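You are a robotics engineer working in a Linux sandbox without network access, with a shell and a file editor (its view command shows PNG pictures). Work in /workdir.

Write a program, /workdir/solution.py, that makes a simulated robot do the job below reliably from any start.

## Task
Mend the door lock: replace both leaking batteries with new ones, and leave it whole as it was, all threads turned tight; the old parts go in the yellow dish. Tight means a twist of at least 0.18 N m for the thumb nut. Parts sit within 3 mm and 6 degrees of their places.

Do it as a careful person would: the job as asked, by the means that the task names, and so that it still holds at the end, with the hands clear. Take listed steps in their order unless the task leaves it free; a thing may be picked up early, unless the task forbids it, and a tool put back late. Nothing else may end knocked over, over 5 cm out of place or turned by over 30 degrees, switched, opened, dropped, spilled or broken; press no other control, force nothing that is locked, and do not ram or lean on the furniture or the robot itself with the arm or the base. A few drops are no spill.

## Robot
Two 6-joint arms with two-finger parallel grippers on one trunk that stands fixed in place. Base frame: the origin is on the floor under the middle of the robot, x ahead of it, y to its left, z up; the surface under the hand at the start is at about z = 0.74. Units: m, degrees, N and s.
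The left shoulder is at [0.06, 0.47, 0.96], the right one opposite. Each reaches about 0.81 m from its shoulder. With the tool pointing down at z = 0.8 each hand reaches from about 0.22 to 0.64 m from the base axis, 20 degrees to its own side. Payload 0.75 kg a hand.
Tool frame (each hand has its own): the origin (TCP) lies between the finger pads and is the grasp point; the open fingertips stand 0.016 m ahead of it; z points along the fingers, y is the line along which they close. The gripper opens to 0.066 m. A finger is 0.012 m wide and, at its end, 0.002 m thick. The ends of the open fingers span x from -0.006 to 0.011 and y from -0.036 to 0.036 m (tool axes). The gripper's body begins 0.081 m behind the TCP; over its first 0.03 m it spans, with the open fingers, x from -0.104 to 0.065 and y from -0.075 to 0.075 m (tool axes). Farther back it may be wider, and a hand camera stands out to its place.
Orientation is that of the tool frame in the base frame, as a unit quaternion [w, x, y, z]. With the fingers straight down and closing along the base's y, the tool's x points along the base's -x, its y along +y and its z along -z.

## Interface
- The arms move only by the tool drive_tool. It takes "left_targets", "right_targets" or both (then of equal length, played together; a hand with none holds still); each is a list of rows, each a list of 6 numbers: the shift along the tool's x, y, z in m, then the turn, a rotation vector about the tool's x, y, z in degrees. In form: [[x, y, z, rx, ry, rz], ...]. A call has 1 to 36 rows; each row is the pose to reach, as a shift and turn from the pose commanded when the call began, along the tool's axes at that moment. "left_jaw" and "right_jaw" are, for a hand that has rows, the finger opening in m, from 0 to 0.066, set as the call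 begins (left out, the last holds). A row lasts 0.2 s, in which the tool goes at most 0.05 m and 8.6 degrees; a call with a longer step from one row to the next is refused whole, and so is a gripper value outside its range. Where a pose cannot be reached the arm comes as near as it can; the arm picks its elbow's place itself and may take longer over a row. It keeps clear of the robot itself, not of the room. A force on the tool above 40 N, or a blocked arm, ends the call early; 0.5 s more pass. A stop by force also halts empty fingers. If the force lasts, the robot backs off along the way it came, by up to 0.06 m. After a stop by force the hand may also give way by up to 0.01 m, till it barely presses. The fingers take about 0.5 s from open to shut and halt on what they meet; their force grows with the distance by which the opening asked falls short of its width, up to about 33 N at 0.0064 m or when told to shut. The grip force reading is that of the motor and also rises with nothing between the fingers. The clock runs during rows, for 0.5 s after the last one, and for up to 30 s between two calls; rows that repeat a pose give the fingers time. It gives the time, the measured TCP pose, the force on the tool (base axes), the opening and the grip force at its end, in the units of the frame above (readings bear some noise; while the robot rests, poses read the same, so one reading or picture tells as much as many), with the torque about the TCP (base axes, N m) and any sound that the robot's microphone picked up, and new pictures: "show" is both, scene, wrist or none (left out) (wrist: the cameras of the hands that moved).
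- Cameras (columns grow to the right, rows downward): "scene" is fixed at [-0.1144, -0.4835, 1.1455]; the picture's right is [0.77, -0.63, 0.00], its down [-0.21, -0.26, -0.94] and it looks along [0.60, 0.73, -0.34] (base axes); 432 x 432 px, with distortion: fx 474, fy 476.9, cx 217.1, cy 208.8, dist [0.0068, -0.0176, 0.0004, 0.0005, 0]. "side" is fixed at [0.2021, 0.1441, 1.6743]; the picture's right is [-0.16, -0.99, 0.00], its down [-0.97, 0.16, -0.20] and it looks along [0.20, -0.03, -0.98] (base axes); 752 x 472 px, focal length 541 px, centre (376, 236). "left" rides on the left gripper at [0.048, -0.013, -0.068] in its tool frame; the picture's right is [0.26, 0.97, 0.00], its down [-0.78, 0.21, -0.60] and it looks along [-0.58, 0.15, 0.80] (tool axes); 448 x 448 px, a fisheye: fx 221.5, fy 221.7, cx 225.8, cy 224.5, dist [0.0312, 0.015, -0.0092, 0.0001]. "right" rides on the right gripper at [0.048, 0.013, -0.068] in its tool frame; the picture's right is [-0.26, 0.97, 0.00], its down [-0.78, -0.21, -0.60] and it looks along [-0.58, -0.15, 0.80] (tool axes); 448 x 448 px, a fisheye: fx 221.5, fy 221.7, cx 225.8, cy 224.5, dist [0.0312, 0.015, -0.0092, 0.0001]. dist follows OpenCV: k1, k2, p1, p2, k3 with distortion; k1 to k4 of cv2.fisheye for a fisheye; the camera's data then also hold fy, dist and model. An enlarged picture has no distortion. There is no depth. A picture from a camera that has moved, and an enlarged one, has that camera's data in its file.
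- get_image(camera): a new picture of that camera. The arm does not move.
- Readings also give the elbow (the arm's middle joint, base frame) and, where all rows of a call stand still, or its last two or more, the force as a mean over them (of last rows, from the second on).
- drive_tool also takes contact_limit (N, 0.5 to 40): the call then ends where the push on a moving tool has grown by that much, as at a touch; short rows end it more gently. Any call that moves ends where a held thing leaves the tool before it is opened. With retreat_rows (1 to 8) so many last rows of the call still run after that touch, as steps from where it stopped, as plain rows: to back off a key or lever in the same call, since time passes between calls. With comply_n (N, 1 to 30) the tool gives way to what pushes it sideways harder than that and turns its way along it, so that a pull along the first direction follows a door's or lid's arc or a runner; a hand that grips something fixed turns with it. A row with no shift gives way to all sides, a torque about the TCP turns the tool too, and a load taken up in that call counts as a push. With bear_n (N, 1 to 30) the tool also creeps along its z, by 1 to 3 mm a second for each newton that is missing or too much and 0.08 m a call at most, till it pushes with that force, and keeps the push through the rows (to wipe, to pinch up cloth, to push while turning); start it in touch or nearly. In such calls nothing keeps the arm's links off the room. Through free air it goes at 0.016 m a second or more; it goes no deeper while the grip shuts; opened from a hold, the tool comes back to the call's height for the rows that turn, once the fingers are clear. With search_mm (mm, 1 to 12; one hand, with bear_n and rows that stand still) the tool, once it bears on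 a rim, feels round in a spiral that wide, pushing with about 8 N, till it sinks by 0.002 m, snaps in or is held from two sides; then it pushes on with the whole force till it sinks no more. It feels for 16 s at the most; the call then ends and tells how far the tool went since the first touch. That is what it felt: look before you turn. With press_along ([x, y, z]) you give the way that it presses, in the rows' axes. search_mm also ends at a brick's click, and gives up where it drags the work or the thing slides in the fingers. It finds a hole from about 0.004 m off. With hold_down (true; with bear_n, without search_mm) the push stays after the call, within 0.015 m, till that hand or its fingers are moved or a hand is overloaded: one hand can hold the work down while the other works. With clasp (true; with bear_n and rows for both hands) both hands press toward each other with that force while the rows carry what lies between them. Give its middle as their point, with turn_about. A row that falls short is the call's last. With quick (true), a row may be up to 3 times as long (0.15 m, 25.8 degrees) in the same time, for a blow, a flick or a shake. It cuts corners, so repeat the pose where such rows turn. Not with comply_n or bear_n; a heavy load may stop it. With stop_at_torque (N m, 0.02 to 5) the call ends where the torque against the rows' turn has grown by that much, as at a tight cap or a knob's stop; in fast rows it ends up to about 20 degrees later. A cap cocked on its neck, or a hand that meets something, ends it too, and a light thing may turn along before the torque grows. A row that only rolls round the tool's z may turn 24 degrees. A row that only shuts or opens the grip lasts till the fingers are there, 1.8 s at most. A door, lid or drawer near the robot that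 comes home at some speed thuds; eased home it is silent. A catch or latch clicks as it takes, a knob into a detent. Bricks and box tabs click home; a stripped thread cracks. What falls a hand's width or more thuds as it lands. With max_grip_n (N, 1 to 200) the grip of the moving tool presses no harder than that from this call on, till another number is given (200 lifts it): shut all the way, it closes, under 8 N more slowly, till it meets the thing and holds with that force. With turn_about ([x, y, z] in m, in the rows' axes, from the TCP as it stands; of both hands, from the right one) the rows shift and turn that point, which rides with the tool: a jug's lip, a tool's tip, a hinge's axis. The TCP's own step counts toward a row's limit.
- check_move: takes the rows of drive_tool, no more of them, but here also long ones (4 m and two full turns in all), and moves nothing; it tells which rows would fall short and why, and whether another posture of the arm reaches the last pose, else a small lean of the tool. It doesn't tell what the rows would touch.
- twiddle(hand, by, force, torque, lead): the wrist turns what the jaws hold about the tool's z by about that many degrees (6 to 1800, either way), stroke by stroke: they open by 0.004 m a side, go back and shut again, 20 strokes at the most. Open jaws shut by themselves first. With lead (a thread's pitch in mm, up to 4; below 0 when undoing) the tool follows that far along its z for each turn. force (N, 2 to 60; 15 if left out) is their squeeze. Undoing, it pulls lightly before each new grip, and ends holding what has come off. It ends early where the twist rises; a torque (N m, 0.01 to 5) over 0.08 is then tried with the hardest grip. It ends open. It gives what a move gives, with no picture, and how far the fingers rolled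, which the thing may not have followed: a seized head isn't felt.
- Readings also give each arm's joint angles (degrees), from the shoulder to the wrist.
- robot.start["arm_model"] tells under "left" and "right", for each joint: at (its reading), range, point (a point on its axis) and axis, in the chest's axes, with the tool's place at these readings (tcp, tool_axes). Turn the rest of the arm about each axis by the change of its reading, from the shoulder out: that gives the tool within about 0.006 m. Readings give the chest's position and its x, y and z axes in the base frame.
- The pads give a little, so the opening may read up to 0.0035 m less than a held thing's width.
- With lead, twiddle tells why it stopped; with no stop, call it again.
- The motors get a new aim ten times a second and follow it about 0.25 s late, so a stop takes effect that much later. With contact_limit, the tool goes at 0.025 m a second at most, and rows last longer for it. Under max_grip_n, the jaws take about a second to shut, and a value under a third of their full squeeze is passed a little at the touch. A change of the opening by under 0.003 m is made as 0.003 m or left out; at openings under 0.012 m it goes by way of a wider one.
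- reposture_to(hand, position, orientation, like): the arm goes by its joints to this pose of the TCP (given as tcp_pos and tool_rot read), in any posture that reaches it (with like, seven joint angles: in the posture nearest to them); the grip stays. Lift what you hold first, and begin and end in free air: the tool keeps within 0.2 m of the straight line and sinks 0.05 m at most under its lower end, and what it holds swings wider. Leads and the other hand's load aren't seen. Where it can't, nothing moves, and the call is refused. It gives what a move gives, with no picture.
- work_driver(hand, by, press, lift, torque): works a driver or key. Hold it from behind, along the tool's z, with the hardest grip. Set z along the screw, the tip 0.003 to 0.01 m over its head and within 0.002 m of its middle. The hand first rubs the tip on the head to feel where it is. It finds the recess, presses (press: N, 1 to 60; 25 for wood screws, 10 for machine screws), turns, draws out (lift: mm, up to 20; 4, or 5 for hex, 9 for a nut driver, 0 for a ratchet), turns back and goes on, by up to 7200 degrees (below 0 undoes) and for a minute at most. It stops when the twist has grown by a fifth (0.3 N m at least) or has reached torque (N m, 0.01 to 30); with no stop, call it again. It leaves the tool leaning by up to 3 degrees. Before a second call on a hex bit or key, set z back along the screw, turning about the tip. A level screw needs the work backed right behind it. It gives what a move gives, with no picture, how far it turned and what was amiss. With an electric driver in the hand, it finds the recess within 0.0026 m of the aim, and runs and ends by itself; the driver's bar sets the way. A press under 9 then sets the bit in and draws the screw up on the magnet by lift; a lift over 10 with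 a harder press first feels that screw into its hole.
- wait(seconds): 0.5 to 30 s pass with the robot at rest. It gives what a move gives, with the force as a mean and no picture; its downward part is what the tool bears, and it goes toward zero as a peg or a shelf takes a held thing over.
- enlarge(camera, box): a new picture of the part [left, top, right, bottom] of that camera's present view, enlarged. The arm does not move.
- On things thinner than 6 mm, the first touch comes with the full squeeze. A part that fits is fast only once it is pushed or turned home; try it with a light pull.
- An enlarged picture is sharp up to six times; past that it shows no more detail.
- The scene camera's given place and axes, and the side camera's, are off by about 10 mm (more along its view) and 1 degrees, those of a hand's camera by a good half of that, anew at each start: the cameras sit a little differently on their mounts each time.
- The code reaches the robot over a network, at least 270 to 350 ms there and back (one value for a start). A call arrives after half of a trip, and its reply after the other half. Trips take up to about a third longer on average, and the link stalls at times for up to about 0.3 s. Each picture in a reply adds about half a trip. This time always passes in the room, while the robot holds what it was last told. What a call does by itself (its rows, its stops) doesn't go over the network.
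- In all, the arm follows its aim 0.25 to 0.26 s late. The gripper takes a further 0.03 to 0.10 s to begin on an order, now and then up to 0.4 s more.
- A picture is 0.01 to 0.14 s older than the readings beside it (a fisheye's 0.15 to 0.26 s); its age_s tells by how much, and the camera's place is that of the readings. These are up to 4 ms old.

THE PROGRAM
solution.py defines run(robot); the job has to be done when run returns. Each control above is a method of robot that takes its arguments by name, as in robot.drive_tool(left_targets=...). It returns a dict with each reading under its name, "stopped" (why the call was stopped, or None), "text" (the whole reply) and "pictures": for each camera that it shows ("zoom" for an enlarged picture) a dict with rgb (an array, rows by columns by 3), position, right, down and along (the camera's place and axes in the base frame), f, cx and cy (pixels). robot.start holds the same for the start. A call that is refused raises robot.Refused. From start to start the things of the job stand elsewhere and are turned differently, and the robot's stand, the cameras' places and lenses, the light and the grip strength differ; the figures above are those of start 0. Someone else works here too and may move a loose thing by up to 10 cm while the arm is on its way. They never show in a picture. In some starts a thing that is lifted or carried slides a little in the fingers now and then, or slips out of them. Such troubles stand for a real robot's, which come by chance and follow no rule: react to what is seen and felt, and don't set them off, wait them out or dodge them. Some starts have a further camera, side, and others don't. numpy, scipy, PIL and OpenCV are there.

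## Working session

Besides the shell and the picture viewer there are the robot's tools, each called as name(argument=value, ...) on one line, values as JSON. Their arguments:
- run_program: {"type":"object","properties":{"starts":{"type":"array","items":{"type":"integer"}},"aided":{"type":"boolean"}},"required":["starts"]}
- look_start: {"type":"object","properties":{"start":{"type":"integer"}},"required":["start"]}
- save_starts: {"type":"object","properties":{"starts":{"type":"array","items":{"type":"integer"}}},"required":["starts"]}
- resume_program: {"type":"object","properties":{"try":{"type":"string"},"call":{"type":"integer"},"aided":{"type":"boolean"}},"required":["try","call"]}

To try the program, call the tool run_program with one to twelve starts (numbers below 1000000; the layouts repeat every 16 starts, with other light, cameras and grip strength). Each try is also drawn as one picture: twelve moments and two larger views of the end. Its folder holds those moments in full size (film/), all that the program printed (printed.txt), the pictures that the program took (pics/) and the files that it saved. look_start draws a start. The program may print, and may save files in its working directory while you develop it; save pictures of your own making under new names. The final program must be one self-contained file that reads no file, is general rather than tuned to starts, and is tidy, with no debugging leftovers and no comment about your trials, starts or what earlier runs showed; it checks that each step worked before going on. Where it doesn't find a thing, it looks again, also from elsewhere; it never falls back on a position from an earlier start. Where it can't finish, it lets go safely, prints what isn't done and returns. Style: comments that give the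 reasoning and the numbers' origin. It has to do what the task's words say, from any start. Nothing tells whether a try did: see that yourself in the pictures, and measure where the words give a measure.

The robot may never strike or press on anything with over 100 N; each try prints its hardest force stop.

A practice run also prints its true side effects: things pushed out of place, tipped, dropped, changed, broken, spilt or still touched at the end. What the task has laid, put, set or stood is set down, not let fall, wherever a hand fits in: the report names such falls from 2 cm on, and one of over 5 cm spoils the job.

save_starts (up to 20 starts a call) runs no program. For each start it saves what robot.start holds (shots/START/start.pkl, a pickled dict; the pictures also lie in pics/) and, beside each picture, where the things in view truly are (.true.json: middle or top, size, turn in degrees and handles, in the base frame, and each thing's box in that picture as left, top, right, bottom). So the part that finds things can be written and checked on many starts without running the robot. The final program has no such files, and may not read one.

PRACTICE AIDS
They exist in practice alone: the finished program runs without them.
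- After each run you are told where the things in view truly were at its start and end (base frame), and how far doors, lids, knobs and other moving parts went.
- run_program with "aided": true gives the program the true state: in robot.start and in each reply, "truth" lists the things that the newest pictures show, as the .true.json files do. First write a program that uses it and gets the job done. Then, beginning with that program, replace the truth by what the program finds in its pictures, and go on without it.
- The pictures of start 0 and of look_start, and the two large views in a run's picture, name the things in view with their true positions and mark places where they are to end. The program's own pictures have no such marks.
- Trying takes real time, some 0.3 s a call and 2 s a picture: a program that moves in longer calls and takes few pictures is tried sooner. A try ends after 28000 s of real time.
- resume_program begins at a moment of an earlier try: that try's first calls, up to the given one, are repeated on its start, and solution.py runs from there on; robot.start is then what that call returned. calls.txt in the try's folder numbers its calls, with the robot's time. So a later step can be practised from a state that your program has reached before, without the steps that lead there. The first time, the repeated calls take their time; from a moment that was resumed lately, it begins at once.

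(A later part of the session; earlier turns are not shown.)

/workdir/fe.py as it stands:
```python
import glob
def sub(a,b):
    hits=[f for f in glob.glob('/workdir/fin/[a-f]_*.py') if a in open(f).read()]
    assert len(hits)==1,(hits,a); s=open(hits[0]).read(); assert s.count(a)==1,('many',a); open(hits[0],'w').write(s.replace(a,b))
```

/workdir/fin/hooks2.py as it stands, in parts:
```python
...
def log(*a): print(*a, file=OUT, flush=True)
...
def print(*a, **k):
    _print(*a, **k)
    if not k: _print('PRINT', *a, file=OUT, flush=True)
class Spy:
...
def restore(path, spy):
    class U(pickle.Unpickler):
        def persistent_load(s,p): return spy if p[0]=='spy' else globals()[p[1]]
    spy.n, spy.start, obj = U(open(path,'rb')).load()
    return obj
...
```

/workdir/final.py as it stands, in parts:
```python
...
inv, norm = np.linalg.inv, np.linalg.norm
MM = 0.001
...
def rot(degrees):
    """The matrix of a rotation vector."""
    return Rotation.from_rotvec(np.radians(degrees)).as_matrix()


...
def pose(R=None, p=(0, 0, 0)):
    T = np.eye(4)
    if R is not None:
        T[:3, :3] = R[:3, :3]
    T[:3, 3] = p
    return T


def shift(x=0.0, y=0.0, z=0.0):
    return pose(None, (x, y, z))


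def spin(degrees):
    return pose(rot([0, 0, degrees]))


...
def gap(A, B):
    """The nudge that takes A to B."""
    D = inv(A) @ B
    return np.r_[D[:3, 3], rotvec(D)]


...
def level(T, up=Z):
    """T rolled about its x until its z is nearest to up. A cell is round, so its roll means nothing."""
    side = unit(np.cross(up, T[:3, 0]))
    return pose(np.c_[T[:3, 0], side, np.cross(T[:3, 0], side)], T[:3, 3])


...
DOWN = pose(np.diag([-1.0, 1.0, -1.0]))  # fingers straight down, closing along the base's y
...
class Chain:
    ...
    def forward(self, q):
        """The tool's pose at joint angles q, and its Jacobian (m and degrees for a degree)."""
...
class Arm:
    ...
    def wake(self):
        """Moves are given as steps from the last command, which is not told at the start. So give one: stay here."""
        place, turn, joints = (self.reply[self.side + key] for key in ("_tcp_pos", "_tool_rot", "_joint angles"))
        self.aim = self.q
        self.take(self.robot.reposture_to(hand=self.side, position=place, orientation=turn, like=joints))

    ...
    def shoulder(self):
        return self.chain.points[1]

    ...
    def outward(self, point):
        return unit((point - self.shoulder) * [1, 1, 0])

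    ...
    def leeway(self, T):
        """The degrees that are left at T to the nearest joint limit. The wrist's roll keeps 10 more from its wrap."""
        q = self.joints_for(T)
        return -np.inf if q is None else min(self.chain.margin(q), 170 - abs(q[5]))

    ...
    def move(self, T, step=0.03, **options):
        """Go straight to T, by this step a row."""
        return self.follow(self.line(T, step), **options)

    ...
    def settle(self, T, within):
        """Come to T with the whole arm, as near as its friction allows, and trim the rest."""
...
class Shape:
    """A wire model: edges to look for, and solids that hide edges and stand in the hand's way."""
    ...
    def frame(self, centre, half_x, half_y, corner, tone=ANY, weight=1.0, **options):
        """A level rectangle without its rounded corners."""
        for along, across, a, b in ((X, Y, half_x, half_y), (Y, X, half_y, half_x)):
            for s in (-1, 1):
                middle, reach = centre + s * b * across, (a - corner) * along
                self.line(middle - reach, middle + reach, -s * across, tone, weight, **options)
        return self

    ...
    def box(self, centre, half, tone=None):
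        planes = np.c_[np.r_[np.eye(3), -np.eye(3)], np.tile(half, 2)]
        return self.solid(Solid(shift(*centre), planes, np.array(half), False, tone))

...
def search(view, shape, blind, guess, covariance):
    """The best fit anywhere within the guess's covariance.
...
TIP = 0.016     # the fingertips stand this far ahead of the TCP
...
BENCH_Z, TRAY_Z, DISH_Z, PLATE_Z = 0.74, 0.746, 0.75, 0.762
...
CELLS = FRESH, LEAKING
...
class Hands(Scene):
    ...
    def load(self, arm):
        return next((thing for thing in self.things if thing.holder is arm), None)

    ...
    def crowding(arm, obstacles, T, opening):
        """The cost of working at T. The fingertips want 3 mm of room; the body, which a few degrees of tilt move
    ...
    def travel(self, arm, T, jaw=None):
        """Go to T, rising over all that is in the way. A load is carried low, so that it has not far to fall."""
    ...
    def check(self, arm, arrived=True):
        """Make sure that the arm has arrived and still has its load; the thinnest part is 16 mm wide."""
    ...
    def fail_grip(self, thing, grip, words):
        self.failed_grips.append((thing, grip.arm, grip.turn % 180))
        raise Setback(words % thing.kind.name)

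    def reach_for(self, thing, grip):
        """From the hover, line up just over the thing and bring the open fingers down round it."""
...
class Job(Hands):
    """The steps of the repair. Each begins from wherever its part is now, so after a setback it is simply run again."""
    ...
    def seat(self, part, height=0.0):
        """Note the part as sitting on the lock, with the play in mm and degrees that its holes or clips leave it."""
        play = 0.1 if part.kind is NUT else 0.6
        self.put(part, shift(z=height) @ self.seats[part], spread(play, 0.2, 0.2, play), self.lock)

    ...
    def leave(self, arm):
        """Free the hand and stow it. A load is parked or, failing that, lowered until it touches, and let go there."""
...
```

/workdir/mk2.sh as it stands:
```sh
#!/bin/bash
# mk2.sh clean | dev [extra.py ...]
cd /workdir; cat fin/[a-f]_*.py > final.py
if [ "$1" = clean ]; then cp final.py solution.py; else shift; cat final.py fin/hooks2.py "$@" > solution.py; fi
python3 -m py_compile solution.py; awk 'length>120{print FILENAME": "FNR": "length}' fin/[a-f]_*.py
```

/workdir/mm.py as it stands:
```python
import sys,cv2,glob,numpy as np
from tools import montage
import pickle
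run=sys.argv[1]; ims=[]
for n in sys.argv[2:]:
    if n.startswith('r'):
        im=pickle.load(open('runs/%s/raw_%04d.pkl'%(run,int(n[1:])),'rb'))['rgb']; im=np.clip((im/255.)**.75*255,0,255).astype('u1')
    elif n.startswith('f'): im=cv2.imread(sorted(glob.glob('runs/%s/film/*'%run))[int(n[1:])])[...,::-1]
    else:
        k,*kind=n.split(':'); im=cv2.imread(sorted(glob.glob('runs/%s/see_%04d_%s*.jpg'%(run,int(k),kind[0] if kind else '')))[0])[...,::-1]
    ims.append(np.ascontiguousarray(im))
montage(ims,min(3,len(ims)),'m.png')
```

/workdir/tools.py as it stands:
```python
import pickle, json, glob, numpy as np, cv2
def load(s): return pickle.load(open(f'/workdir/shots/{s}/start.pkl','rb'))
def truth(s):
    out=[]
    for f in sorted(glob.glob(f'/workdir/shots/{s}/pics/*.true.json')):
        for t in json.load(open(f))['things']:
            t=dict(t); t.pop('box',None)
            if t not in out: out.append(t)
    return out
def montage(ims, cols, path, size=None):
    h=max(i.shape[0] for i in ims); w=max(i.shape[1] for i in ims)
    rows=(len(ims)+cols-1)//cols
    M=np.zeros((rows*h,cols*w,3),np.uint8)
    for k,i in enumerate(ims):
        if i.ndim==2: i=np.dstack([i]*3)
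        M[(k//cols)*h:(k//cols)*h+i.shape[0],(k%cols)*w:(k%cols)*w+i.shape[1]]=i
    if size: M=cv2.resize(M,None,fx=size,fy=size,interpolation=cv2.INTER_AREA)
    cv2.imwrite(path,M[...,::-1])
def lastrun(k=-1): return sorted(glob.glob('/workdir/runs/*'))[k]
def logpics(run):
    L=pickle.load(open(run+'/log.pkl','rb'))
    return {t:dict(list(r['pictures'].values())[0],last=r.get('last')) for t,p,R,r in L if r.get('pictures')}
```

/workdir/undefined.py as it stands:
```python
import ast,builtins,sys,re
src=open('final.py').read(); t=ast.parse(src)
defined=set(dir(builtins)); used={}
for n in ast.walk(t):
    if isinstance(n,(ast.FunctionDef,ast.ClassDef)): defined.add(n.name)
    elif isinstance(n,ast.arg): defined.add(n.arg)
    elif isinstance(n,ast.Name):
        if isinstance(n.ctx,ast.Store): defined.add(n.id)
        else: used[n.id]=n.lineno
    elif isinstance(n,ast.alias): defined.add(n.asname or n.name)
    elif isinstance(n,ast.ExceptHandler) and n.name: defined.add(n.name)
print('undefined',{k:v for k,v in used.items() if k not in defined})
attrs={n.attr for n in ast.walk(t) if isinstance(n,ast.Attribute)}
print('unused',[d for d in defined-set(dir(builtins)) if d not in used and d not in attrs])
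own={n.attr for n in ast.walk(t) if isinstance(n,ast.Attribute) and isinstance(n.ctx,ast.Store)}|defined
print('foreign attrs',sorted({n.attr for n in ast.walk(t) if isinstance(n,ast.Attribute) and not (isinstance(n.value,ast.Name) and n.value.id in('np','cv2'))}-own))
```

```bash
cd /workdir; for s in 51 53; do grep -n -B14 -A16 "did not get round" runs/036_start$s/log.txt | cut -c1-170; echo ======; done; grep -h -A8 "^STEP 9" runs/036_start*/log.txt | grep -e lower | cut -c1-170
```

```text
353-   see #334 l fresh cell share 0.87 n 57 chi 1 moved [ 0.7 -0.2  0.2] [ 0.  -0.  -0.2]
354-   see #334 l fresh cell share 0.88 n 59 chi 1 moved [ 0.8 -0.3  0.2] [-0.  -0.  -0.2]
355-CHECKPOINT 9 call 334
356-STEP 9 put on the strap
357-   cheapest 0.10 ['left', 0, 0, 0]
358-   see #336 l tray       share 0.37 n 66 chi 3 moved [ 0.  -2.3  0.1] [-0.   0.1 -0.1]
359-   see #336 l tray       share 0.33 n 63 chi 1 moved [-0.  -3.8  0. ] [0.  0.2 1.5]
360-   see #336 l cell rest  share 0.99 n 55 chi 3 moved [-1.3 -0.4  2.4] [-0.2  0.2 -0.1]
361-   see #336 l yellow dish share 0.83 n 144 chi 0 moved [ 0.   0.5 -0.3] [-0. -0. -0.]
362-   see #336 l strap      share 0.95 n 168 chi 1 moved [-0.4 -1.1 -0.6] [-0.1  0.   0.2]
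363-   cheapest 0.10 ['left', 0, 0, 0]
364-   see #338 l strap      share 0.95 n 168 chi 0 moved [-0.  -0.1 -0.5] [ 0.  -0.1  0. ]
365-    settle l #339 t 802 p [241.5 220.7 783.4] err [-0.1 -0.1  1.2] rot [-0.1 -0.1  0.2] w 26.9 F [-2.5, 2.5, 0.2] q6 -42
366-lower False l #342 t 806 p [241.6 221.7 765.6] err [0.1 0.9 3.4] rot [-0.1 -0.3  0.1] w 26.9 F [-0.4, 2.0, 3.7] q6 -41
367:PRINT Trying again, as the fingers did not get round the strap.
368-   cheapest 3.10 ['left', 0, 0, 0]
369-   see #346 l tray       share 0.38 n 60 chi 2 moved [-0.1 -1.3 -0.3] [ 0.   0.  -0.2]
370-   see #346 l tray       share 0.39 n 63 chi 1 moved [-0.  -3.5 -0.5] [ 0.2 -0.   0.4]
371-   see #346 l cell rest  share 0.99 n 38 chi 1 moved [-0.3 -0.4  0.7] [-0.1  0.  -0.1]
372-   see #346 l yellow dish share 0.81 n 123 chi 1 moved [ 0.1  0.1 -0.4] [-0.  -0.   0.1]
373-   see #346 l strap      share 0.96 n 168 chi 0 moved [ 0.  -0.1 -0.1] [-0.1 -0.   0. ]
374-   cheapest 3.10 ['left', 0, 0, 0]
375-   see #348 l strap      share 0.96 n 168 chi 1 moved [ 0.1  0.2 -0.3] [ 0.  -0.1 -0. ]
376-    settle l #349 t 819 p [241.5 221.3 782.1] err [-0.1  0.6  0.1] rot [ 0.1  0.2 -0.2] w 26.9 F [-0.9, -1.7, -1.0] q6 -42
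377-lower True l #352 t 824 p [238.8 224.1 763.9] err [-2.7  3.3  1.9] rot [ 0.9  0.6 -0.5] w 26.9 F [-3.7, 5.5, 3.1] q6 -42
378-      shut l #353 t 826 p [238.9 224.  763.9]  w 14.7 F [-2.6, 5.4, 3.1] q6 -42
379-lifts True l #354 t 828 p [235.9 226.9 775.1]  w 14.7 F [2.0, -3.3, -2.4] q6 -42
380-   see #356 l strap      share 0.92 n 89 chi 1 moved [0.3 0.1 0.4] [-0.1 -2.2  0.1]
381-      probe strap  0.92 [0.3 0.1 0.4] [-0.1 -2.2  0.1] obj 32
382-   see #356 l strap      share 0.92 n 89 chi 1 moved [0.3 0.1 0.4] [-0.1 -2.2  0.1]
383-   see #358 l strap      share 0.82 n 88 chi 1 moved [ 0.  -0.  -0.5] [-0.1 -1.5 -0.3]
======
340-   see #322 l lock       share 0.91 n 470 chi 3 moved [-0.5  0.4 -1.3] [-0.1  0.2  0.2]
341-   see #322 l fresh cell share 0.95 n 60 chi 1 moved [ 0.6 -0.3  0.1] [-0.  -0.  -0.3]
342-   see #322 l fresh cell share 0.91 n 56 chi 1 moved [ 0.6 -0.5  0.2] [-0.  0.  0.]
343-CHECKPOINT 9 call 322
344-STEP 9 put on the strap
345-   cheapest 0.08 ['left', 0, 0, 0]
346-   see #324 l tray       share 0.78 n 55 chi 3 moved [-0.2 -1.5  0.7] [-0.2 -0.1 -0.4]
347-   see #324 l cell rest  share 1.00 n 50 chi 2 moved [-0.8 -0.4  2. ] [-0.1  0.2 -0.1]
348-   see #324 l yellow dish share 0.96 n 140 chi 1 moved [ 0.2  0.5 -0.7] [-0.  -0.   0.1]
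349-   see #324 l strap      share 0.99 n 168 chi 4 moved [ 0.3 -1.6 -0.2] [-0.1 -0.  -0. ]
350-   cheapest 0.08 ['left', 0, 0, 0]
351-   see #326 l strap      share 0.96 n 168 chi 1 moved [-0.  -0.1  0. ] [ 0.1 -0.3 -0.1]
352-    settle l #329 t 772 p [240.1 196.5 783.6] err [ 0.1 -0.3  0.9] rot [-0.1 -0.1  0.1] w 27.0 F [-0.7, 2.7, -2.4] q6 -31
353-lower False l #332 t 777 p [239.5 197.  766.1] err [-0.5  0.1  3.4] rot [-0.2 -0.3  0.2] w 27.0 F [0.9, -1.9, 5.6] q6 -31
354:PRINT Trying again, as the fingers did not get round the strap.
355-   cheapest 3.08 ['left', 0, 0, 0]
356-   see #336 l tray       share 0.75 n 55 chi 0 moved [-0.  -0.1  0. ] [-0.  -0.   0.1]
357-   see #336 l cell rest  share 1.00 n 26 chi 1 moved [-0.3 -0.1  0.5] [-0.   0.  -0.1]
358-   see #336 l yellow dish share 0.95 n 107 chi 2 moved [ 0.3  0.6 -0.7] [-0.  -0.   0.2]
359-   see #336 l strap      share 0.98 n 168 chi 1 moved [-0.1 -0.3 -0.1] [-0.  0. -0.]
360-   cheapest 3.08 ['left', 0, 0, 0]
361-   see #338 l strap      share 0.96 n 168 chi 1 moved [ 0.2  0.5 -0. ] [ 0.1 -0.2 -0. ]
362-    settle l #341 t 792 p [239.7 196.3 781.8] err [-0.4 -0.4 -0.8] rot [-0.5  0.1  0.3] w 27.0 F [1.0, -1.0, 1.0] q6 -31
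363-lower True l #344 t 796 p [238.3 196.8 764.5] err [-1.9  0.1  2. ] rot [-0.1  0.3 -0.2] w 27.0 F [-3.9, 7.9, 6.2] q6 -31
364-      shut l #345 t 798 p [238.8 196.  764.3]  w 14.8 F [-3.9, 8.8, 7.1] q6 -31
365-lifts True l #346 t 801 p [238.7 193.6 774.7]  w 14.8 F [3.9, -3.9, -2.6] q6 -31
366-   see #348 l strap      share 0.91 n 84 chi 7 moved [0.7 0.3 1.5] [ 0.1 -1.6 -0.5]
367-      probe strap  0.91 [0.7 0.3 1.5] [ 0.1 -1.6 -0.5] obj 228
368-   see #348 l strap      share 0.91 n 84 chi 7 moved [0.7 0.3 1.5] [ 0.1 -1.6 -0.5]
369-   see #350 l strap      share 0.90 n 85 chi 2 moved [ 0.2 -0.1 -1.1] [-0.2  0.5  0.2]
370-      probe strap  0.90 [ 0.2 -0.1 -1.1] [-0.2  0.5  0.2] obj 52
======
lower True l #298 t 668 p [437.5 197.2 760.9] err [ 0.1  0.7 -1.1] rot [0.1 0.  0.2] w 27.1 F [-3.1, 3.3, -2.9] q6 -44
```

```bash
cd /workdir; for s in 29 31 40 46 48 49 51 52 53 54; do echo "== $s"; awk '/^STEP 3/,/^STEP 4/' runs/036_start$s/log.txt | grep -e "^lower" | tail -1 | cut -c1-150;  awk '/^STEP 9/,/^STEP 10/' runs/036_start$s/log.txt | grep -e "^lower" | cut -c1-150; done; grep -n -e "^ *33[89]" -e "^ *34[0-4]" runs/036_start51/calls.txt | cut -c1-250
```

```text
== 29
lower True l #172 t 410 p [243.5 120.2 763.6] err [ 0.9 -0.7  1.1] rot [-0.4 -0.2 -0.2] w 14.9 F [0.8, -2.0, -1.1] q6 -24
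lower True l #311 t 703 p [241.3 120.9 762.6] err [-0.5  0.1 -0.3] rot [0.  0.1 0. ] w 27.0 F [-4.4, 8.8, -0.9] q6 -25
== 31
lower True l #173 t 406 p [438.6 196.4 761.7] err [-1.2  0.5  0.2] rot [ 0.2  0.3 -0.1] w 14.7 F [2.4, -2.6, -0.1] q6 -44
lower True l #298 t 668 p [437.5 197.2 760.9] err [ 0.1  0.7 -1.1] rot [0.1 0.  0.2] w 27.1 F [-3.1, 3.3, -2.9] q6 -44
== 40
lower True l #170 t 391 p [315.4 120.7 762.6] err [-0.5  0.4 -0.2] rot [ 0.1  0.  -0.1] w 14.7 F [-0.2, -0.1, -1.2] q6 -40
lower True l #328 t 770 p [314.9 122.1 761.5] err [ 0.7 -0.1 -0.7] rot [-0.  0. -0.] w 27.1 F [2.7, -2.5, -1.2] q6 -41
== 46
lower True l #172 t 399 p [266.6 132.7 763.1] err [-0.1 -0.4  0.7] rot [-0.1 -0.1  0.1] w 14.9 F [-2.0, 2.3, -0.9] q6 -36
lower True l #321 t 779 p [266.4 133.5 761.8] err [ 0.2 -0.4 -0.5] rot [ 0.  -0.  -0.1] w 26.5 F [0.1, 0.6, -1.0] q6 -38
== 48
lower True l #218 t 488 p [244.2 293.4 766.1] err [ 1.9 -1.3  2.8] rot [-0.5 -0.4 -0.3] w 14.9 F [0.6, -2.6, -0.6] q6 -44
lower True l #396 t 902 p [243.4 294.  764.9] err [ 0.7 -0.6  1.3] rot [-0.3 -0.2 -0.3] w 26.9 F [0.0, -2.2, -1.0] q6 -47
== 49
lower True l #177 t 404 p [291.5 109.3 763.5] err [ 0.4 -0.2  0.9] rot [-0.  -0.2 -0.1] w 14.8 F [-1.8, 2.2, 0.0] q6 -36
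lower True l #314 t 772 p [291.2 110.1 762.7] err [ 0.8 -0.5  0.7] rot [-0.1 -0.   0.1] w 27.0 F [-1.1, 2.9, 0.2] q6 -38
lower True l #325 t 794 p [327.8  54.7 762.4] err [ 0.3 -0.2 -0. ] rot [-0.  -0.1  0.1] w 27.0 F [-4.1, 5.2, -1.9] q6 -37
== 51
lower False l #173 t 393 p [242.8 221.2 765.8] err [ 0.8 -0.7  4.2] rot [-0.1 -0.1  0.2] w 14.7 F [-3.9, 5.4, 4.3] q6 -39
lower False l #342 t 806 p [241.6 221.7 765.6] err [0.1 0.9 3.4] rot [-0.1 -0.3  0.1] w 26.9 F [-0.4, 2.0, 3.7] q6 -41
lower True l #352 t 824 p [238.8 224.1 763.9] err [-2.7  3.3  1.9] rot [ 0.9  0.6 -0.5] w 26.9 F [-3.7, 5.5, 3.1] q6 -42
== 52
lower True l #179 t 411 p [280.3 256.3 763.9] err [ 1.1 -1.3  1. ] rot [-0.3 -0.2 -0.1] w 14.8 F [1.9, -0.8, 0.9] q6 -52
lower True l #322 t 743 p [280.4 256.1 762.8] err [-0.1 -0.2  0. ] rot [ 0.1 -0.1 -0.1] w 27.0 F [-0.4, 0.6, -0.7] q6 -51
== 53
lower False l #181 t 397 p [241.6 196.2 765.9] err [-0.9  0.9  4.4] rot [-0.  -0.   0.2] w 14.8 F [0.0, -0.4, 3.4] q6 -28
lower False l #332 t 777 p [239.5 197.  766.1] err [-0.5  0.1  3.4] rot [-0.2 -0.3  0.2] w 27.0 F [0.9, -1.9, 5.6] q6 -31
lower True l #344 t 796 p [238.3 196.8 764.5] err [-1.9  0.1  2. ] rot [-0.1  0.3 -0.2] w 27.0 F [-3.9, 7.9, 6.2] q6 -31
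== 54
lower True l #174 t 407 p [231.  220.1 765.1] err [ 0.8 -0.7  1.7] rot [-0.2 -0.3  0.2] w 14.9 F [0.3, 0.1, 4.4] q6 -32
338:338 799.2 s enlarge
339:339 801.7 s drive_tool
340:340 803.8 s drive_tool
341:341 805.0 s drive_tool
342:342 806.3 s drive_tool
343:343 807.9 s drive_tool
344:344 810.2 s drive_tool
```

```bash
cd /workdir; python3 mm.py 036_start51 336:strap 338:strap 356:strap; grep -h "strap" runs/036_start51/log.txt | head -40 | cut -c1-150
```

```text
   thing strap [336.16 102.15 787.31] -110 tilt 0.0
STEP 3 take off the strap
   see #159 l strap      share 0.93 n 154 chi 0 moved [-0.   0.2 -0.2] [ 0.  -0.   0.1]
   see #167 l strap      share 0.82 n 88 chi 0 moved [ 0.7  0.1 -0. ] [-0.  -1.4 -0. ]
      probe strap  0.82 [ 0.7  0.1 -0. ] [-0.  -1.4 -0. ] obj 51
   see #167 l strap      share 0.82 n 88 chi 0 moved [ 0.7  0.1 -0. ] [-0.  -1.4 -0. ]
   see #169 l strap      share 0.91 n 88 chi 0 moved [-0.1  0.1  0.3] [-0.1 -0.2 -0. ]
      probe strap  0.91 [-0.1  0.1  0.3] [-0.1 -0.2 -0. ] obj 8
   see #176 l strap      share 0.94 n 156 chi 0 moved [-0.1 -0.3 -0.1] [-0.1 -0.1  0.4]
STEP 9 put on the strap
   see #336 l strap      share 0.95 n 168 chi 1 moved [-0.4 -1.1 -0.6] [-0.1  0.   0.2]
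   see #338 l strap      share 0.95 n 168 chi 0 moved [-0.  -0.1 -0.5] [ 0.  -0.1  0. ]
PRINT Trying again, as the fingers did not get round the strap.
   see #346 l strap      share 0.96 n 168 chi 0 moved [ 0.  -0.1 -0.1] [-0.1 -0.   0. ]
   see #348 l strap      share 0.96 n 168 chi 1 moved [ 0.1  0.2 -0.3] [ 0.  -0.1 -0. ]
   see #356 l strap      share 0.92 n 89 chi 1 moved [0.3 0.1 0.4] [-0.1 -2.2  0.1]
      probe strap  0.92 [0.3 0.1 0.4] [-0.1 -2.2  0.1] obj 32
   see #356 l strap      share 0.92 n 89 chi 1 moved [0.3 0.1 0.4] [-0.1 -2.2  0.1]
   see #358 l strap      share 0.82 n 88 chi 1 moved [ 0.  -0.  -0.5] [-0.1 -1.5 -0.3]
      probe strap  0.82 [ 0.  -0.  -0.5] [-0.1 -1.5 -0.3] obj 3
   see #368 l strap      share 0.86 n 88 chi 1 moved [ 0.   0.  -0.5] [-0.1 -1.1 -0.3]
      probe strap  0.86 [ 0.   0.  -0.5] [-0.1 -1.1 -0.3] obj 1
   see #380 l strap      share 0.95 n 153 chi 1 moved [-0.3 -0.3 -0.5] [ 1.  -0.1  0.2]
      probe strap seated 0.95 [-0.3 -0.3 -0.5] [ 1.  -0.1  0.2] obj 54
   thing strap [336.57  99.35 786.54] -110 tilt 0.5
```

View /workdir/m.png

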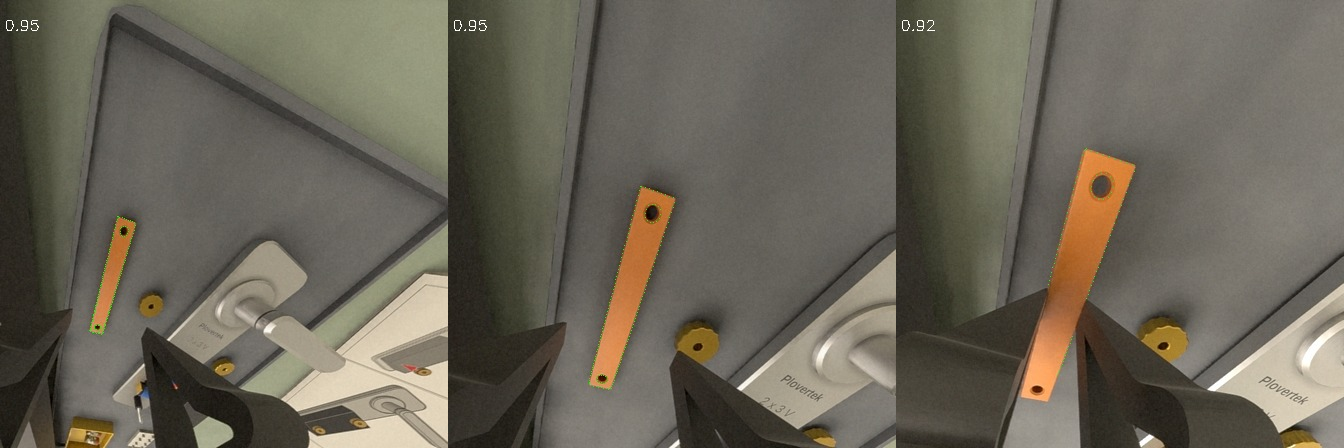

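```bash
cd /workdir; ls runs/036_start51/film runs/036_start51/pics | head -30; python3 - <<'E'
import cv2,glob,numpy as np
from tools import montage
ims=[cv2.imread(f)[...,::-1] for f in sorted(glob.glob('runs/036_start51/film/*'))[7:10]]
print([i.shape for i in ims])
ims+=[cv2.imread('start0/pics/000_scene.png')[...,::-1],cv2.imread('start0/pics/000_side.png')[...,::-1]]
montage([np.ascontiguousarray(i) for i in ims],3,'m.png')
E
```

```text
runs/036_start51/film:
00_0s.png
01_45s.png
02_93s.png
03_137s.png
04_202s.png
05_316s.png
06_446s.png
07_721s.png
08_845s.png
09_990s.png
10_1220s.png
11_1364s.png

runs/036_start51/pics:
000_left.json
000_left.png
000_right.json
000_right.png
000_scene.json
000_scene.png
000_side.json
000_side.png
003_zoom.json
003_zoom.png
006_zoom.json
006_zoom.png
009_zoom.json
009_zoom.png
012_zoom.json
[(400, 640, 3), (400, 640, 3), (400, 640, 3)]
```

View /workdir/m.png

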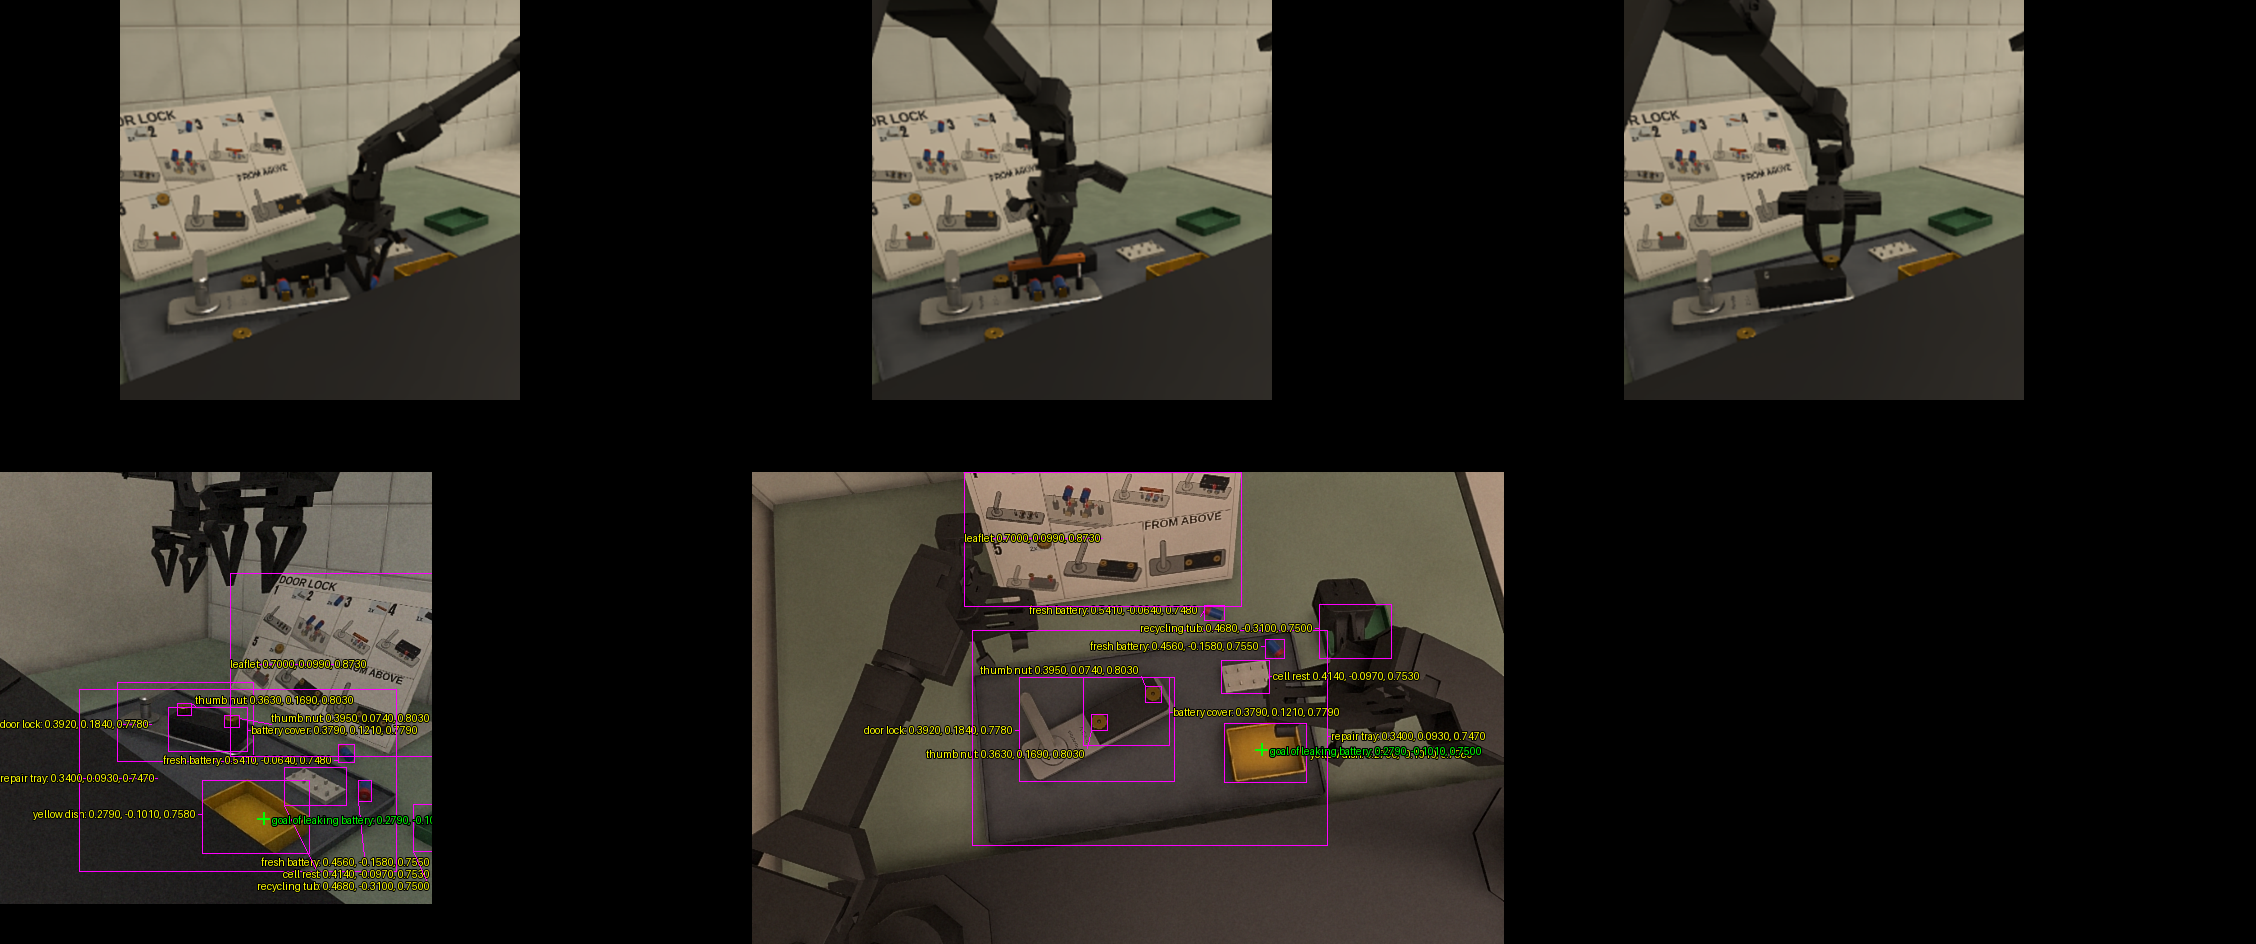

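```bash
cd /workdir; grep -n CHECKPOINT runs/036_start51/log.txt | sed -n 10p; cat > x/stand.py <<'E'
def run(robot):
    spy=Spy(robot)
    job=restore('/workdir/runs/036_start51/ck_9.pkl',spy)
    arm=job.arms[0]
    for x,y in ((0.24,0.34),(0.225,0.34),(0.27,0.36)):
        for yaw in (0,90):
            T=shift(x,y,TRAY_Z+TIP)@spin(yaw)@DOWN
            job.travel(arm,shift(z=0.03)@T,0.02)
            arm.settle(shift(z=0.012)@T,1*MM)
            r=spy.check_move(left_targets=[[0,0,0.018,0,0,0]])
            log('check',r['text'][-300:])
            for z in (4,0,-4):
                arm.move(shift(z=z*MM)@T,0.003,free=False)
            if yaw==90: spy.get_image(camera='scene')
            arm.move(shift(z=0.03)@T)
    job.leave(arm)
E
./mk2.sh dev x/stand.py
```

```text
355:CHECKPOINT 9 call 334
```

resume_program(try="036_start51", call=334)

```text
start 51: the program ran to its end; ended at 928 s after 70 calls; force stops 1, the hardest at 42 N; side effects: none; picture: runs/038_start51/film.png
truly, at the start (base frame, m): door lock middle [0.387, 0.139, 0.778], turned -110.0 degrees; battery cover middle [0.338, 0.099, 0.779], turned -110.0 degrees; fresh battery middle [0.322, -0.162, 0.754], turned 148.0 degrees; fresh battery middle [0.431, -0.221, 0.758], turned -171.0 degrees; thumb nut middle [0.355, 0.146, 0.803], turned -110.0 degrees; thumb nut middle [0.321, 0.052, 0.803], turned -110.0 degrees; yellow dish top [0.25, -0.123, 0.75], turned -97.0 degrees; cell rest middle [0.385, -0.134, 0.753], turned -97.0 degrees; yellow dish middle [0.25, -0.123, 0.758], turned -97.0 degrees; repair tray middle [0.333, 0.064, 0.747], turned -97.0 degrees; recycling tub middle [0.418, -0.36, 0.75], turned -90.0 degrees; leaflet middle [0.688, 0.091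, 0.873], turned -81.0 degrees
truly, at the end (base frame, m): door lock middle [0.387, 0.139, 0.778], turned -110.0 degrees; battery strap middle [0.244, 0.224, 0.75], turned -96.0 degrees; battery cover middle [0.414, 0.036, 0.763], turned -97.0 degrees; fresh battery middle [0.344, 0.116, 0.773], turned -110.0 degrees; fresh battery middle [0.331, 0.081, 0.774], turned -113.0 degrees; thumb nut middle [0.293, 0.212, 0.753], turned -31.0 degrees; thumb nut middle [0.428, 0.135, 0.753], turned -40.0 degrees; leaking battery middle [0.262, -0.095, 0.759], turned -112.0 degrees; leaking battery middle [0.262, -0.138, 0.759], turned -112.0 degrees; yellow dish top [0.25, -0.123, 0.75], turned -97.0 degrees; recycling tub middle [0.418, -0.36, 0.75], turned -90.0 degrees; yellow dish middle [0.25, -0.123, 0.758], turned -97.0 degrees; cell rest middle [0.385, -0.134, 0.753], turned -97.0 degrees
```

```bash
cd /workdir; cut -c1-260 runs/038_start51/log.txt
```

```text
    settle l #338 t 798 p [240.1 339.8 775.7] err [ 0.1 -0.2  1.7] rot [-0.1 -0.2  0.2] w 20.2 F [-3.0, 1.9, -0.2] q6 37
   #339 check_move: None ['every row is in reach']
check every row is in reach
      push l #340 t 801 p [240.6 339.6 767.5] err [ 0.6 -0.4  1.5] rot [-0.  -0.2  0.1] w 20.2 F [-2.3, 1.3, 5.5] q6 37
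      push l #341 t 802 p [240.1 339.9 762.3] err [ 0.1 -0.1  0.3] rot [ 0.  -0.2  0.1] w 20.2 F [1.3, -1.4, 6.3] q6 37
      push l #342 t 804 p [241.  339.7 761.1] err [ 1.  -0.3  3.1] rot [-0.1 -0.4  0.2] w 20.7 F [-9.3, 8.1, 22.1] q6 37
    settle l #346 t 814 p [240.5 339.8 774.6] err [ 0.5 -0.2  0.6] rot [-0.1 -0.2 -0.1] w 20.2 F [-1.9, 0.5, -3.2] q6 126
check left hand would fall short: row 1 (row 1: the arm would meet the robot's body; short by 0.008 m and 0.0 degrees; no clear posture reaches the last pose from here; it does with the tool turned by [-10.0, 11.0, 0.0] degrees about the base axes)
      push l #348 t 816 p [241.9 338.5 767.6] err [ 1.9 -1.5  1.6] rot [-0.3 -0.6  0.2] w 20.2 F [1.4, 0.4, 6.8] q6 127
      push l #349 t 818 p [242.7 338.1 766.7] err [ 2.7 -1.9  4.7] rot [-0.4 -0.8  0.2] w 20.2 F [-0.7, 1.0, 5.3] q6 127
      push l #350 t 820 p [243.2 337.9 766.7] err [ 3.2 -2.1  8.7] rot [-0.5 -1.   0.2] w 20.2 F [-3.5, 2.9, 4.3] q6 127
    settle l #359 t 837 p [224.8 339.8 780.3] err [-0.2 -0.2  6.3] rot [-0.3 -0.  -0.2] w 20.2 F [-2.1, 0.8, -0.8] q6 38
check left hand would fall short: row 1 (row 1: the arm would meet the robot's body; short by 0.004 m and 0.0 degrees; no clear posture reaches the last pose from here; it does with the tool turned by [-10.0, 11.0, 0.0] degrees about the base axes)
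      push l #361 t 840 p [228.8 337.3 772.2] err [ 3.8 -2.7  6.2] rot [-0.9 -1.3 -0.6] w 20.2 F [2.9, -2.2, 7.1] q6 38
      push l #362 t 842 p [230.6 336.4 768.7] err [ 5.6 -3.6  6.7] rot [-1.1 -1.5 -0.1] w 20.2 F [-3.4, 5.0, 4.6] q6 39
      push l #363 t 844 p [231.4 336.1 768.6] err [ 6.4 -3.9 10.6] rot [-1.1 -1.8 -0.4] w 20.2 F [3.8, -3.2, 2.3] q6 39
    settle l #372 t 862 p [224.5 339.8 783.4] err [-0.5 -0.2  9.4] rot [-0.1  0.3 -0.1] w 20.2 F [0.3, -0.2, -0.7] q6 128
   #373 check_move: None ['every row is in reach']
check every row is in reach
      push l #374 t 865 p [230.9 335.7 775.3] err [ 5.9 -4.3  9.3] rot [-1.3 -1.9 -0.5] w 20.2 F [2.7, -1.9, 6.5] q6 129
      push l #375 t 867 p [231.9 336.1 770.5] err [ 6.9 -3.9  8.5] rot [-1.4 -2.1 -0.5] w 20.2 F [-0.6, 2.1, 7.4] q6 128
      push l #376 t 870 p [233.  334.2 768.5] err [ 8.  -5.8 10.5] rot [-1.8 -2.4 -0.1] w 20.2 F [-3.6, 4.7, 5.7] q6 129
    settle l #384 t 886 p [269.4 359.5 780.5] err [-0.6 -0.5  6.5] rot [-0.3  0.  -0.1] w 20.2 F [-0.1, 0.8, -1.1] q6 27
   #385 check_move: None ['every row is in reach']
check every row is in reach
      push l #386 t 889 p [275.  357.4 772.4] err [ 5.  -2.6  6.4] rot [-0.6 -1.5 -0.1] w 20.2 F [1.8, 0.2, 6.4] q6 28
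      push l #387 t 891 p [272.3 359.  766.8] err [ 2.3 -1.   4.8] rot [-0.5 -1.2 -0.1] w 20.2 F [2.1, -0.7, 6.2] q6 28
      push l #388 t 893 p [273.6 357.4 763.5] err [ 3.6 -2.6  5.5] rot [-0.8 -1.5 -0.2] w 20.2 F [-7.6, 1.6, 4.7] q6 28
    settle l #395 t 908 p [269.8 359.7 776.7] err [-0.2 -0.3  2.7] rot [-0.2  0.1  0.3] w 20.2 F [1.7, -1.0, 1.0] q6 118
   #396 check_move: None ['every row is in reach']
check every row is in reach
      push l #397 t 910 p [271.4 358.9 769.3] err [ 1.4 -1.1  3.3] rot [-0.4 -0.4  0.1] w 20.2 F [4.5, -1.0, 9.0] q6 117
      push l #398 t 912 p [272.3 359.  768.8] err [ 2.3 -1.   6.8] rot [-0.5 -0.7 -0.2] w 21.4 F [-4.5, 5.6, 33.3] q6 117
   #399 drive_tool: stopped in row 6 (left hand): the force on the tool passed its limit at 42 N (the readings are from after the stop); the commanded pose is now the measured one []
      push l #399 t 914 p [271.8 359.  769. ] err [ 1.8 -1.  11. ] rot [-0.5 -0.6 -0.2] w 20.5 F [-3.9, 1.4, 5.6] q6 117
```

```bash
cd /workdir; cat > x/zone.py <<'E'
import re
def run(robot):
    job=Job(robot); res=[]
    for arm in job.arms:
        arm.wake()
        last=arm.chain.forward(arm.aim)[0]
        s=1 if arm.side=='left' else -1
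        for y in ((0.34,0.2,0.0) if s>0 else (-0.15,)):
            for x in (0.20,0.22,0.24,0.26,0.28):
                for yaw in (-135,-90,-45,0,45,90,135,170):
                    if y in (0.0,0.34) and yaw%90: continue
                    zs=np.arange(0.83,0.7249,-0.003)[:35]
                    Ts=[shift(x,y,0.9)@spin(yaw)@DOWN]+[shift(x,y,z)@spin(yaw)@DOWN for z in zs]
                    if arm.leeway(Ts[0])<2: continue
                    t=robot.check_move(**{arm.side+'_targets':[gap(last,T).tolist() for T in Ts]})['text']
                    m=re.search(r'row (\d+): ([^;]*); short by ([\d.]+)',t)
                    z=None if not m else (zs[int(m.group(1))-2] if int(m.group(1))>1 else 0.9)
                    log(arm.side,x,y,yaw,z,m and m.group(2),m and m.group(3), '' if m else t[:60])
                    res.append((arm.side,x,y,yaw,z))
    pickle.dump(res,open('zone.pkl','wb'))
E
./mk2.sh dev x/zone.py
```

```text
(no output)
```

run_program(starts=[0])

```text
start 0: the program ran to its end; ended at 42 s after 108 calls; force stops 0; side effects: none; picture: runs/039_start0/film.png
truly, at the start (base frame, m): door lock middle [0.392, 0.184, 0.778], turned -71.0 degrees; battery cover middle [0.379, 0.121, 0.779], turned -71.0 degrees; fresh battery middle [0.541, -0.064, 0.748], turned -31.0 degrees; fresh battery middle [0.456, -0.158, 0.755], turned 121.0 degrees; thumb nut middle [0.363, 0.169, 0.803], turned -71.0 degrees; thumb nut middle [0.395, 0.074, 0.803], turned -71.0 degrees; yellow dish top [0.279, -0.101, 0.75], turned -90.0 degrees; yellow dish middle [0.279, -0.101, 0.758], turned -90.0 degrees; repair tray middle [0.34, 0.093, 0.747], turned -90.0 degrees; cell rest middle [0.414, -0.097, 0.753], turned -90.0 degrees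; leaflet middle [0.7, 0.099, 0.873], turned -90.0 degrees; recycling tub middle [0.468, -0.31, 0.75], turned -90.0 degrees
truly, at the end (base frame, m): door lock middle [0.392, 0.184, 0.778], turned -71.0 degrees; battery cover middle [0.379, 0.121, 0.779], turned -71.0 degrees; fresh battery middle [0.541, -0.064, 0.748], turned -31.0 degrees; fresh battery middle [0.456, -0.158, 0.755], turned 121.0 degrees; thumb nut middle [0.363, 0.169, 0.803], turned -71.0 degrees; thumb nut middle [0.395, 0.074, 0.803], turned -71.0 degrees; yellow dish top [0.279, -0.101, 0.75], turned -90.0 degrees; yellow dish middle [0.279, -0.101, 0.758], turned -90.0 degrees; cell rest middle [0.414, -0.097, 0.753], turned -90.0 degrees; repair tray middle [0.34, 0.093, 0.747], turned -90.0 degrees; leaflet middle [0.7, 0.099, 0.873], turned -90.0 degrees; recycling tub middle [0.468, -0.31, 0.75], turned -90.0 degrees
```

```bash
cd /workdir; cut -c1-120 runs/039_start0/log.txt | awk '{print $1,$2,$3,$4,$5,$NF, ($5=="None"?"":$9" "$10" "$11)}' | column -c 200
```

```text
bash: column: command not found
```

```bash
cd /workdir; python3 - <<'E'
import pickle,collections
r=pickle.load(open('runs/039_start0/zone.pkl','rb'))
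d=collections.OrderedDict()
for s,x,y,yaw,z in r: d.setdefault((s,y,x),{})[yaw]=z
for k,v in d.items(): print(k,'  '.join('%4d:%s'%(a,'  -  ' if z is None else '%.3f'%z) for a,z in v.items()))
E
cut -d' ' -f6- runs/039_start0/log.txt | sed 's/[0-9.]* *$//' | sort | uniq -c | sort -rn | head
```

```text
('left', 0.34, 0.2)  -90:0.830     0:0.791    90:0.830
('left', 0.34, 0.22)  -90:0.830     0:0.761    90:0.827
('left', 0.34, 0.24)  -90:0.758     0:0.752    90:0.758
('left', 0.34, 0.26)  -90:  -       0:  -      90:  -  
('left', 0.34, 0.28)  -90:  -       0:  -      90:  -  
('left', 0.2, 0.2) -135:0.830   -90:0.830   -45:0.830     0:0.791    45:0.830    90:0.830   135:0.900   170:0.900
('left', 0.2, 0.22) -135:0.818   -90:0.830   -45:0.821     0:0.761    45:0.821    90:0.827   135:0.900   170:0.900
('left', 0.2, 0.24) -135:0.758   -90:0.758   -45:0.758     0:0.752    45:0.758    90:0.758   170:0.900
('left', 0.2, 0.26) -135:0.737   -90:  -     -45:  -       0:  -      45:  -      90:  -     170:0.900
('left', 0.2, 0.28) -135:  -     -90:  -     -45:  -       0:  -      45:  -      90:  -     170:0.900
('left', 0.0, 0.2)  -90:0.830     0:0.791    90:0.830
('left', 0.0, 0.22)  -90:0.830     0:0.761    90:0.830
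('left', 0.0, 0.24)  -90:0.758     0:0.752    90:0.758
('left', 0.0, 0.26)  -90:  -       0:  -      90:  -  
('left', 0.0, 0.28)  -90:  -       0:  -      90:  -  
('right', -0.15, 0.2) -135:0.900   -90:0.830   -45:0.830     0:0.791    45:0.830    90:0.830   135:0.830   170:0.812
('right', -0.15, 0.22) -135:0.900   -90:0.827   -45:0.821     0:0.761    45:0.821    90:0.830   135:0.818   170:0.737
('right', -0.15, 0.24) -135:0.900   -90:0.758   -45:0.758     0:0.749    45:0.758    90:0.758   135:0.758   170:0.737
('right', -0.15, 0.26) -135:0.900   -90:  -     -45:  -       0:  -      45:  -      90:  -     135:0.737   170:0.737
('right', -0.15, 0.28)  -90:  -     -45:  -       0:  -      45:  -      90:  -     135:  -     170:0.737
     61 the arm would meet the robot's body 
     34 None None every row is in reach
     11 joint 6 at its end (1 is at the shoulder) 
```

```bash
cd /workdir; cp -r fin fin_036; python3 - <<'E'
from fe import sub
sub('''# The undersides of the gripper's body and of its camera in the tool frame, and the robot's own stand.
''','''# The undersides of the gripper's body and of its camera in the tool frame.
''')
sub('''STAND = Shape().box((0, 0, 0.415), (0.17, 0.8, 0.415))''',
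'''# The robot's own stand reaches to x = 0.17 and z = 0.83, and the robot cuts short any move to within 12 mm of it.
STAND = Shape().box((0, 0, 0), (0.182, 0.8, 0.842))''')
sub('''        """Pulled straight up, a clipped cell would lift the lock. Tipped about one end, which holds the lock down, it
        leaves its clips a pair at a time. The end is the one that leans the hand toward its shoulder."""
        arm, body = cell.holder, level(cell.world)
        end = -np.sign(body[:3, 0] @ arm.outward(cell.centre))
        pivot, start = body @ shift(end * 0.015), arm.tool
        for degrees, lift in ((8, 3 * MM), (20, 4 * MM), (20, 8 * MM)):
            T = shift(z=lift) @ pivot @ pose(rot([0, end * degrees, 0])) @ inv(pivot) @ start
            self.check(arm, arm.move(T, 0.002, free=False))
''','''        """Pulled straight up, a clipped cell would lift the lock. So it is tipped about one end, which holds the lock
        down, until the clips pop, with its middle some 6 mm up. The end is the one that leans the hand toward its
        shoulder. Stiff clips twist the cell in the pads, and then it takes more lean and less pull."""
        arm, body, obstacles = cell.holder, level(cell.world), self.obstacles(cell)
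        end = -np.sign(body[:3, 0] @ arm.outward(cell.centre))
        pivot, start = body @ shift(end * 0.015), arm.tool
        for degrees, lift in ((8, 3 * MM), (20, 4 * MM), (30, 1 * MM), (36, 1 * MM), (42, 1 * MM)):
            T = shift(z=lift) @ pivot @ pose(rot([0, end * degrees, 0])) @ inv(pivot) @ start
            if self.crowding(arm, obstacles, T, arm.width) == np.inf:
                break
            self.check(arm, arm.move(T, 0.002, free=False))
            if "pop" in arm.reply["text"]:
                break
''')
sub('''                self.fail_grip(thing, grip, "there is no sign of the %s")
        self.reach_for(thing, grip)''','''                self.fail_grip(thing, grip, "there is no sign of the %s")
        if mounted and thing.kind in CELLS:
            self.seat(thing)  # the fingers have to go between the clips, also if the cell lies askew in them
        self.reach_for(thing, grip)''')
E
cat > x/r54.py <<'E'
FROM=('036_start54',4); TO=5
E
./mk2.sh dev x/r54.py; python3 undefined.py
```

```text
undefined {}
unused ['run', '_']
foreign attrs ['LinAlgError', 'Refused', '_make', '_replace', 'append', 'argmax', 'as_matrix', 'as_rotvec', 'astype', 'bite', 'cholesky', 'copy', 'crisp', 'default_rng', 'drive_tool', 'enlarge', 'entry', 'extend', 'from_matrix', 'from_quat', 'from_rotvec', 'get', 'get_image', 'index', 'items', 'join', 'lstsq', 'mean', 'patches', 'permutation', 'pitch', 'pop', 'press', 'ravel', 'reduceat', 'reposture_to', 'reshape', 'tolist', 'wait']
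```

resume_program(try="036_start54", call=177)

```text
start 54: the program ran to its end; ended at 584 s after 73 calls; force stops 0; side effects: none; picture: runs/040_start54/film.png
truly, at the start (base frame, m): door lock middle [0.324, 0.27, 0.778], turned -84.0 degrees; battery cover middle [0.298, 0.211, 0.779], turned -84.0 degrees; fresh battery middle [0.492, 0.065, 0.748], turned -107.0 degrees; fresh battery middle [0.407, 0.207, 0.755], turned 13.0 degrees; thumb nut middle [0.292, 0.261, 0.803], turned -84.0 degrees; thumb nut middle [0.303, 0.162, 0.803], turned -84.0 degrees; yellow dish top [0.25, -0.024, 0.75], turned -89.0 degrees; yellow dish middle [0.25, -0.024, 0.758], turned -89.0 degrees; cell rest middle [0.385, -0.017, 0.753], turned -89.0 degrees; repair tray middle [0.307, 0.172, 0.747], turned -89.0 degrees; recycling tub middle [0.418, -0.21, 0.75], turned -90.0 degrees; leaflet middle [0.659, 0.243, 0.873], turned -96.0 degrees
truly, at the end (base frame, m): door lock middle [0.318, 0.269, 0.778], turned -87.0 degrees; battery cover middle [0.506, 0.326, 0.757], turned -89.0 degrees; fresh battery middle [0.492, 0.065, 0.748], turned -107.0 degrees; fresh battery middle [0.408, 0.207, 0.755], turned 13.0 degrees; thumb nut middle [0.36, 0.314, 0.753], turned -24.0 degrees; thumb nut middle [0.311, 0.091, 0.753], turned -9.0 degrees; leaking battery middle [0.252, -0.031, 0.759], turned 76.0 degrees; leaking battery middle [0.268, 0.001, 0.759], turned -88.0 degrees; yellow dish top [0.251, -0.024, 0.75], turned -89.0 degrees; recycling tub middle [0.418, -0.21, 0.75], turned -90.0 degrees; repair tray middle [0.307, 0.172, 0.747], turned -89.0 degrees; green tea tin middle [0.368, -0.83, 0.777], turned -90.0 degrees
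Trying again, as the leaking cell has not come off.
```

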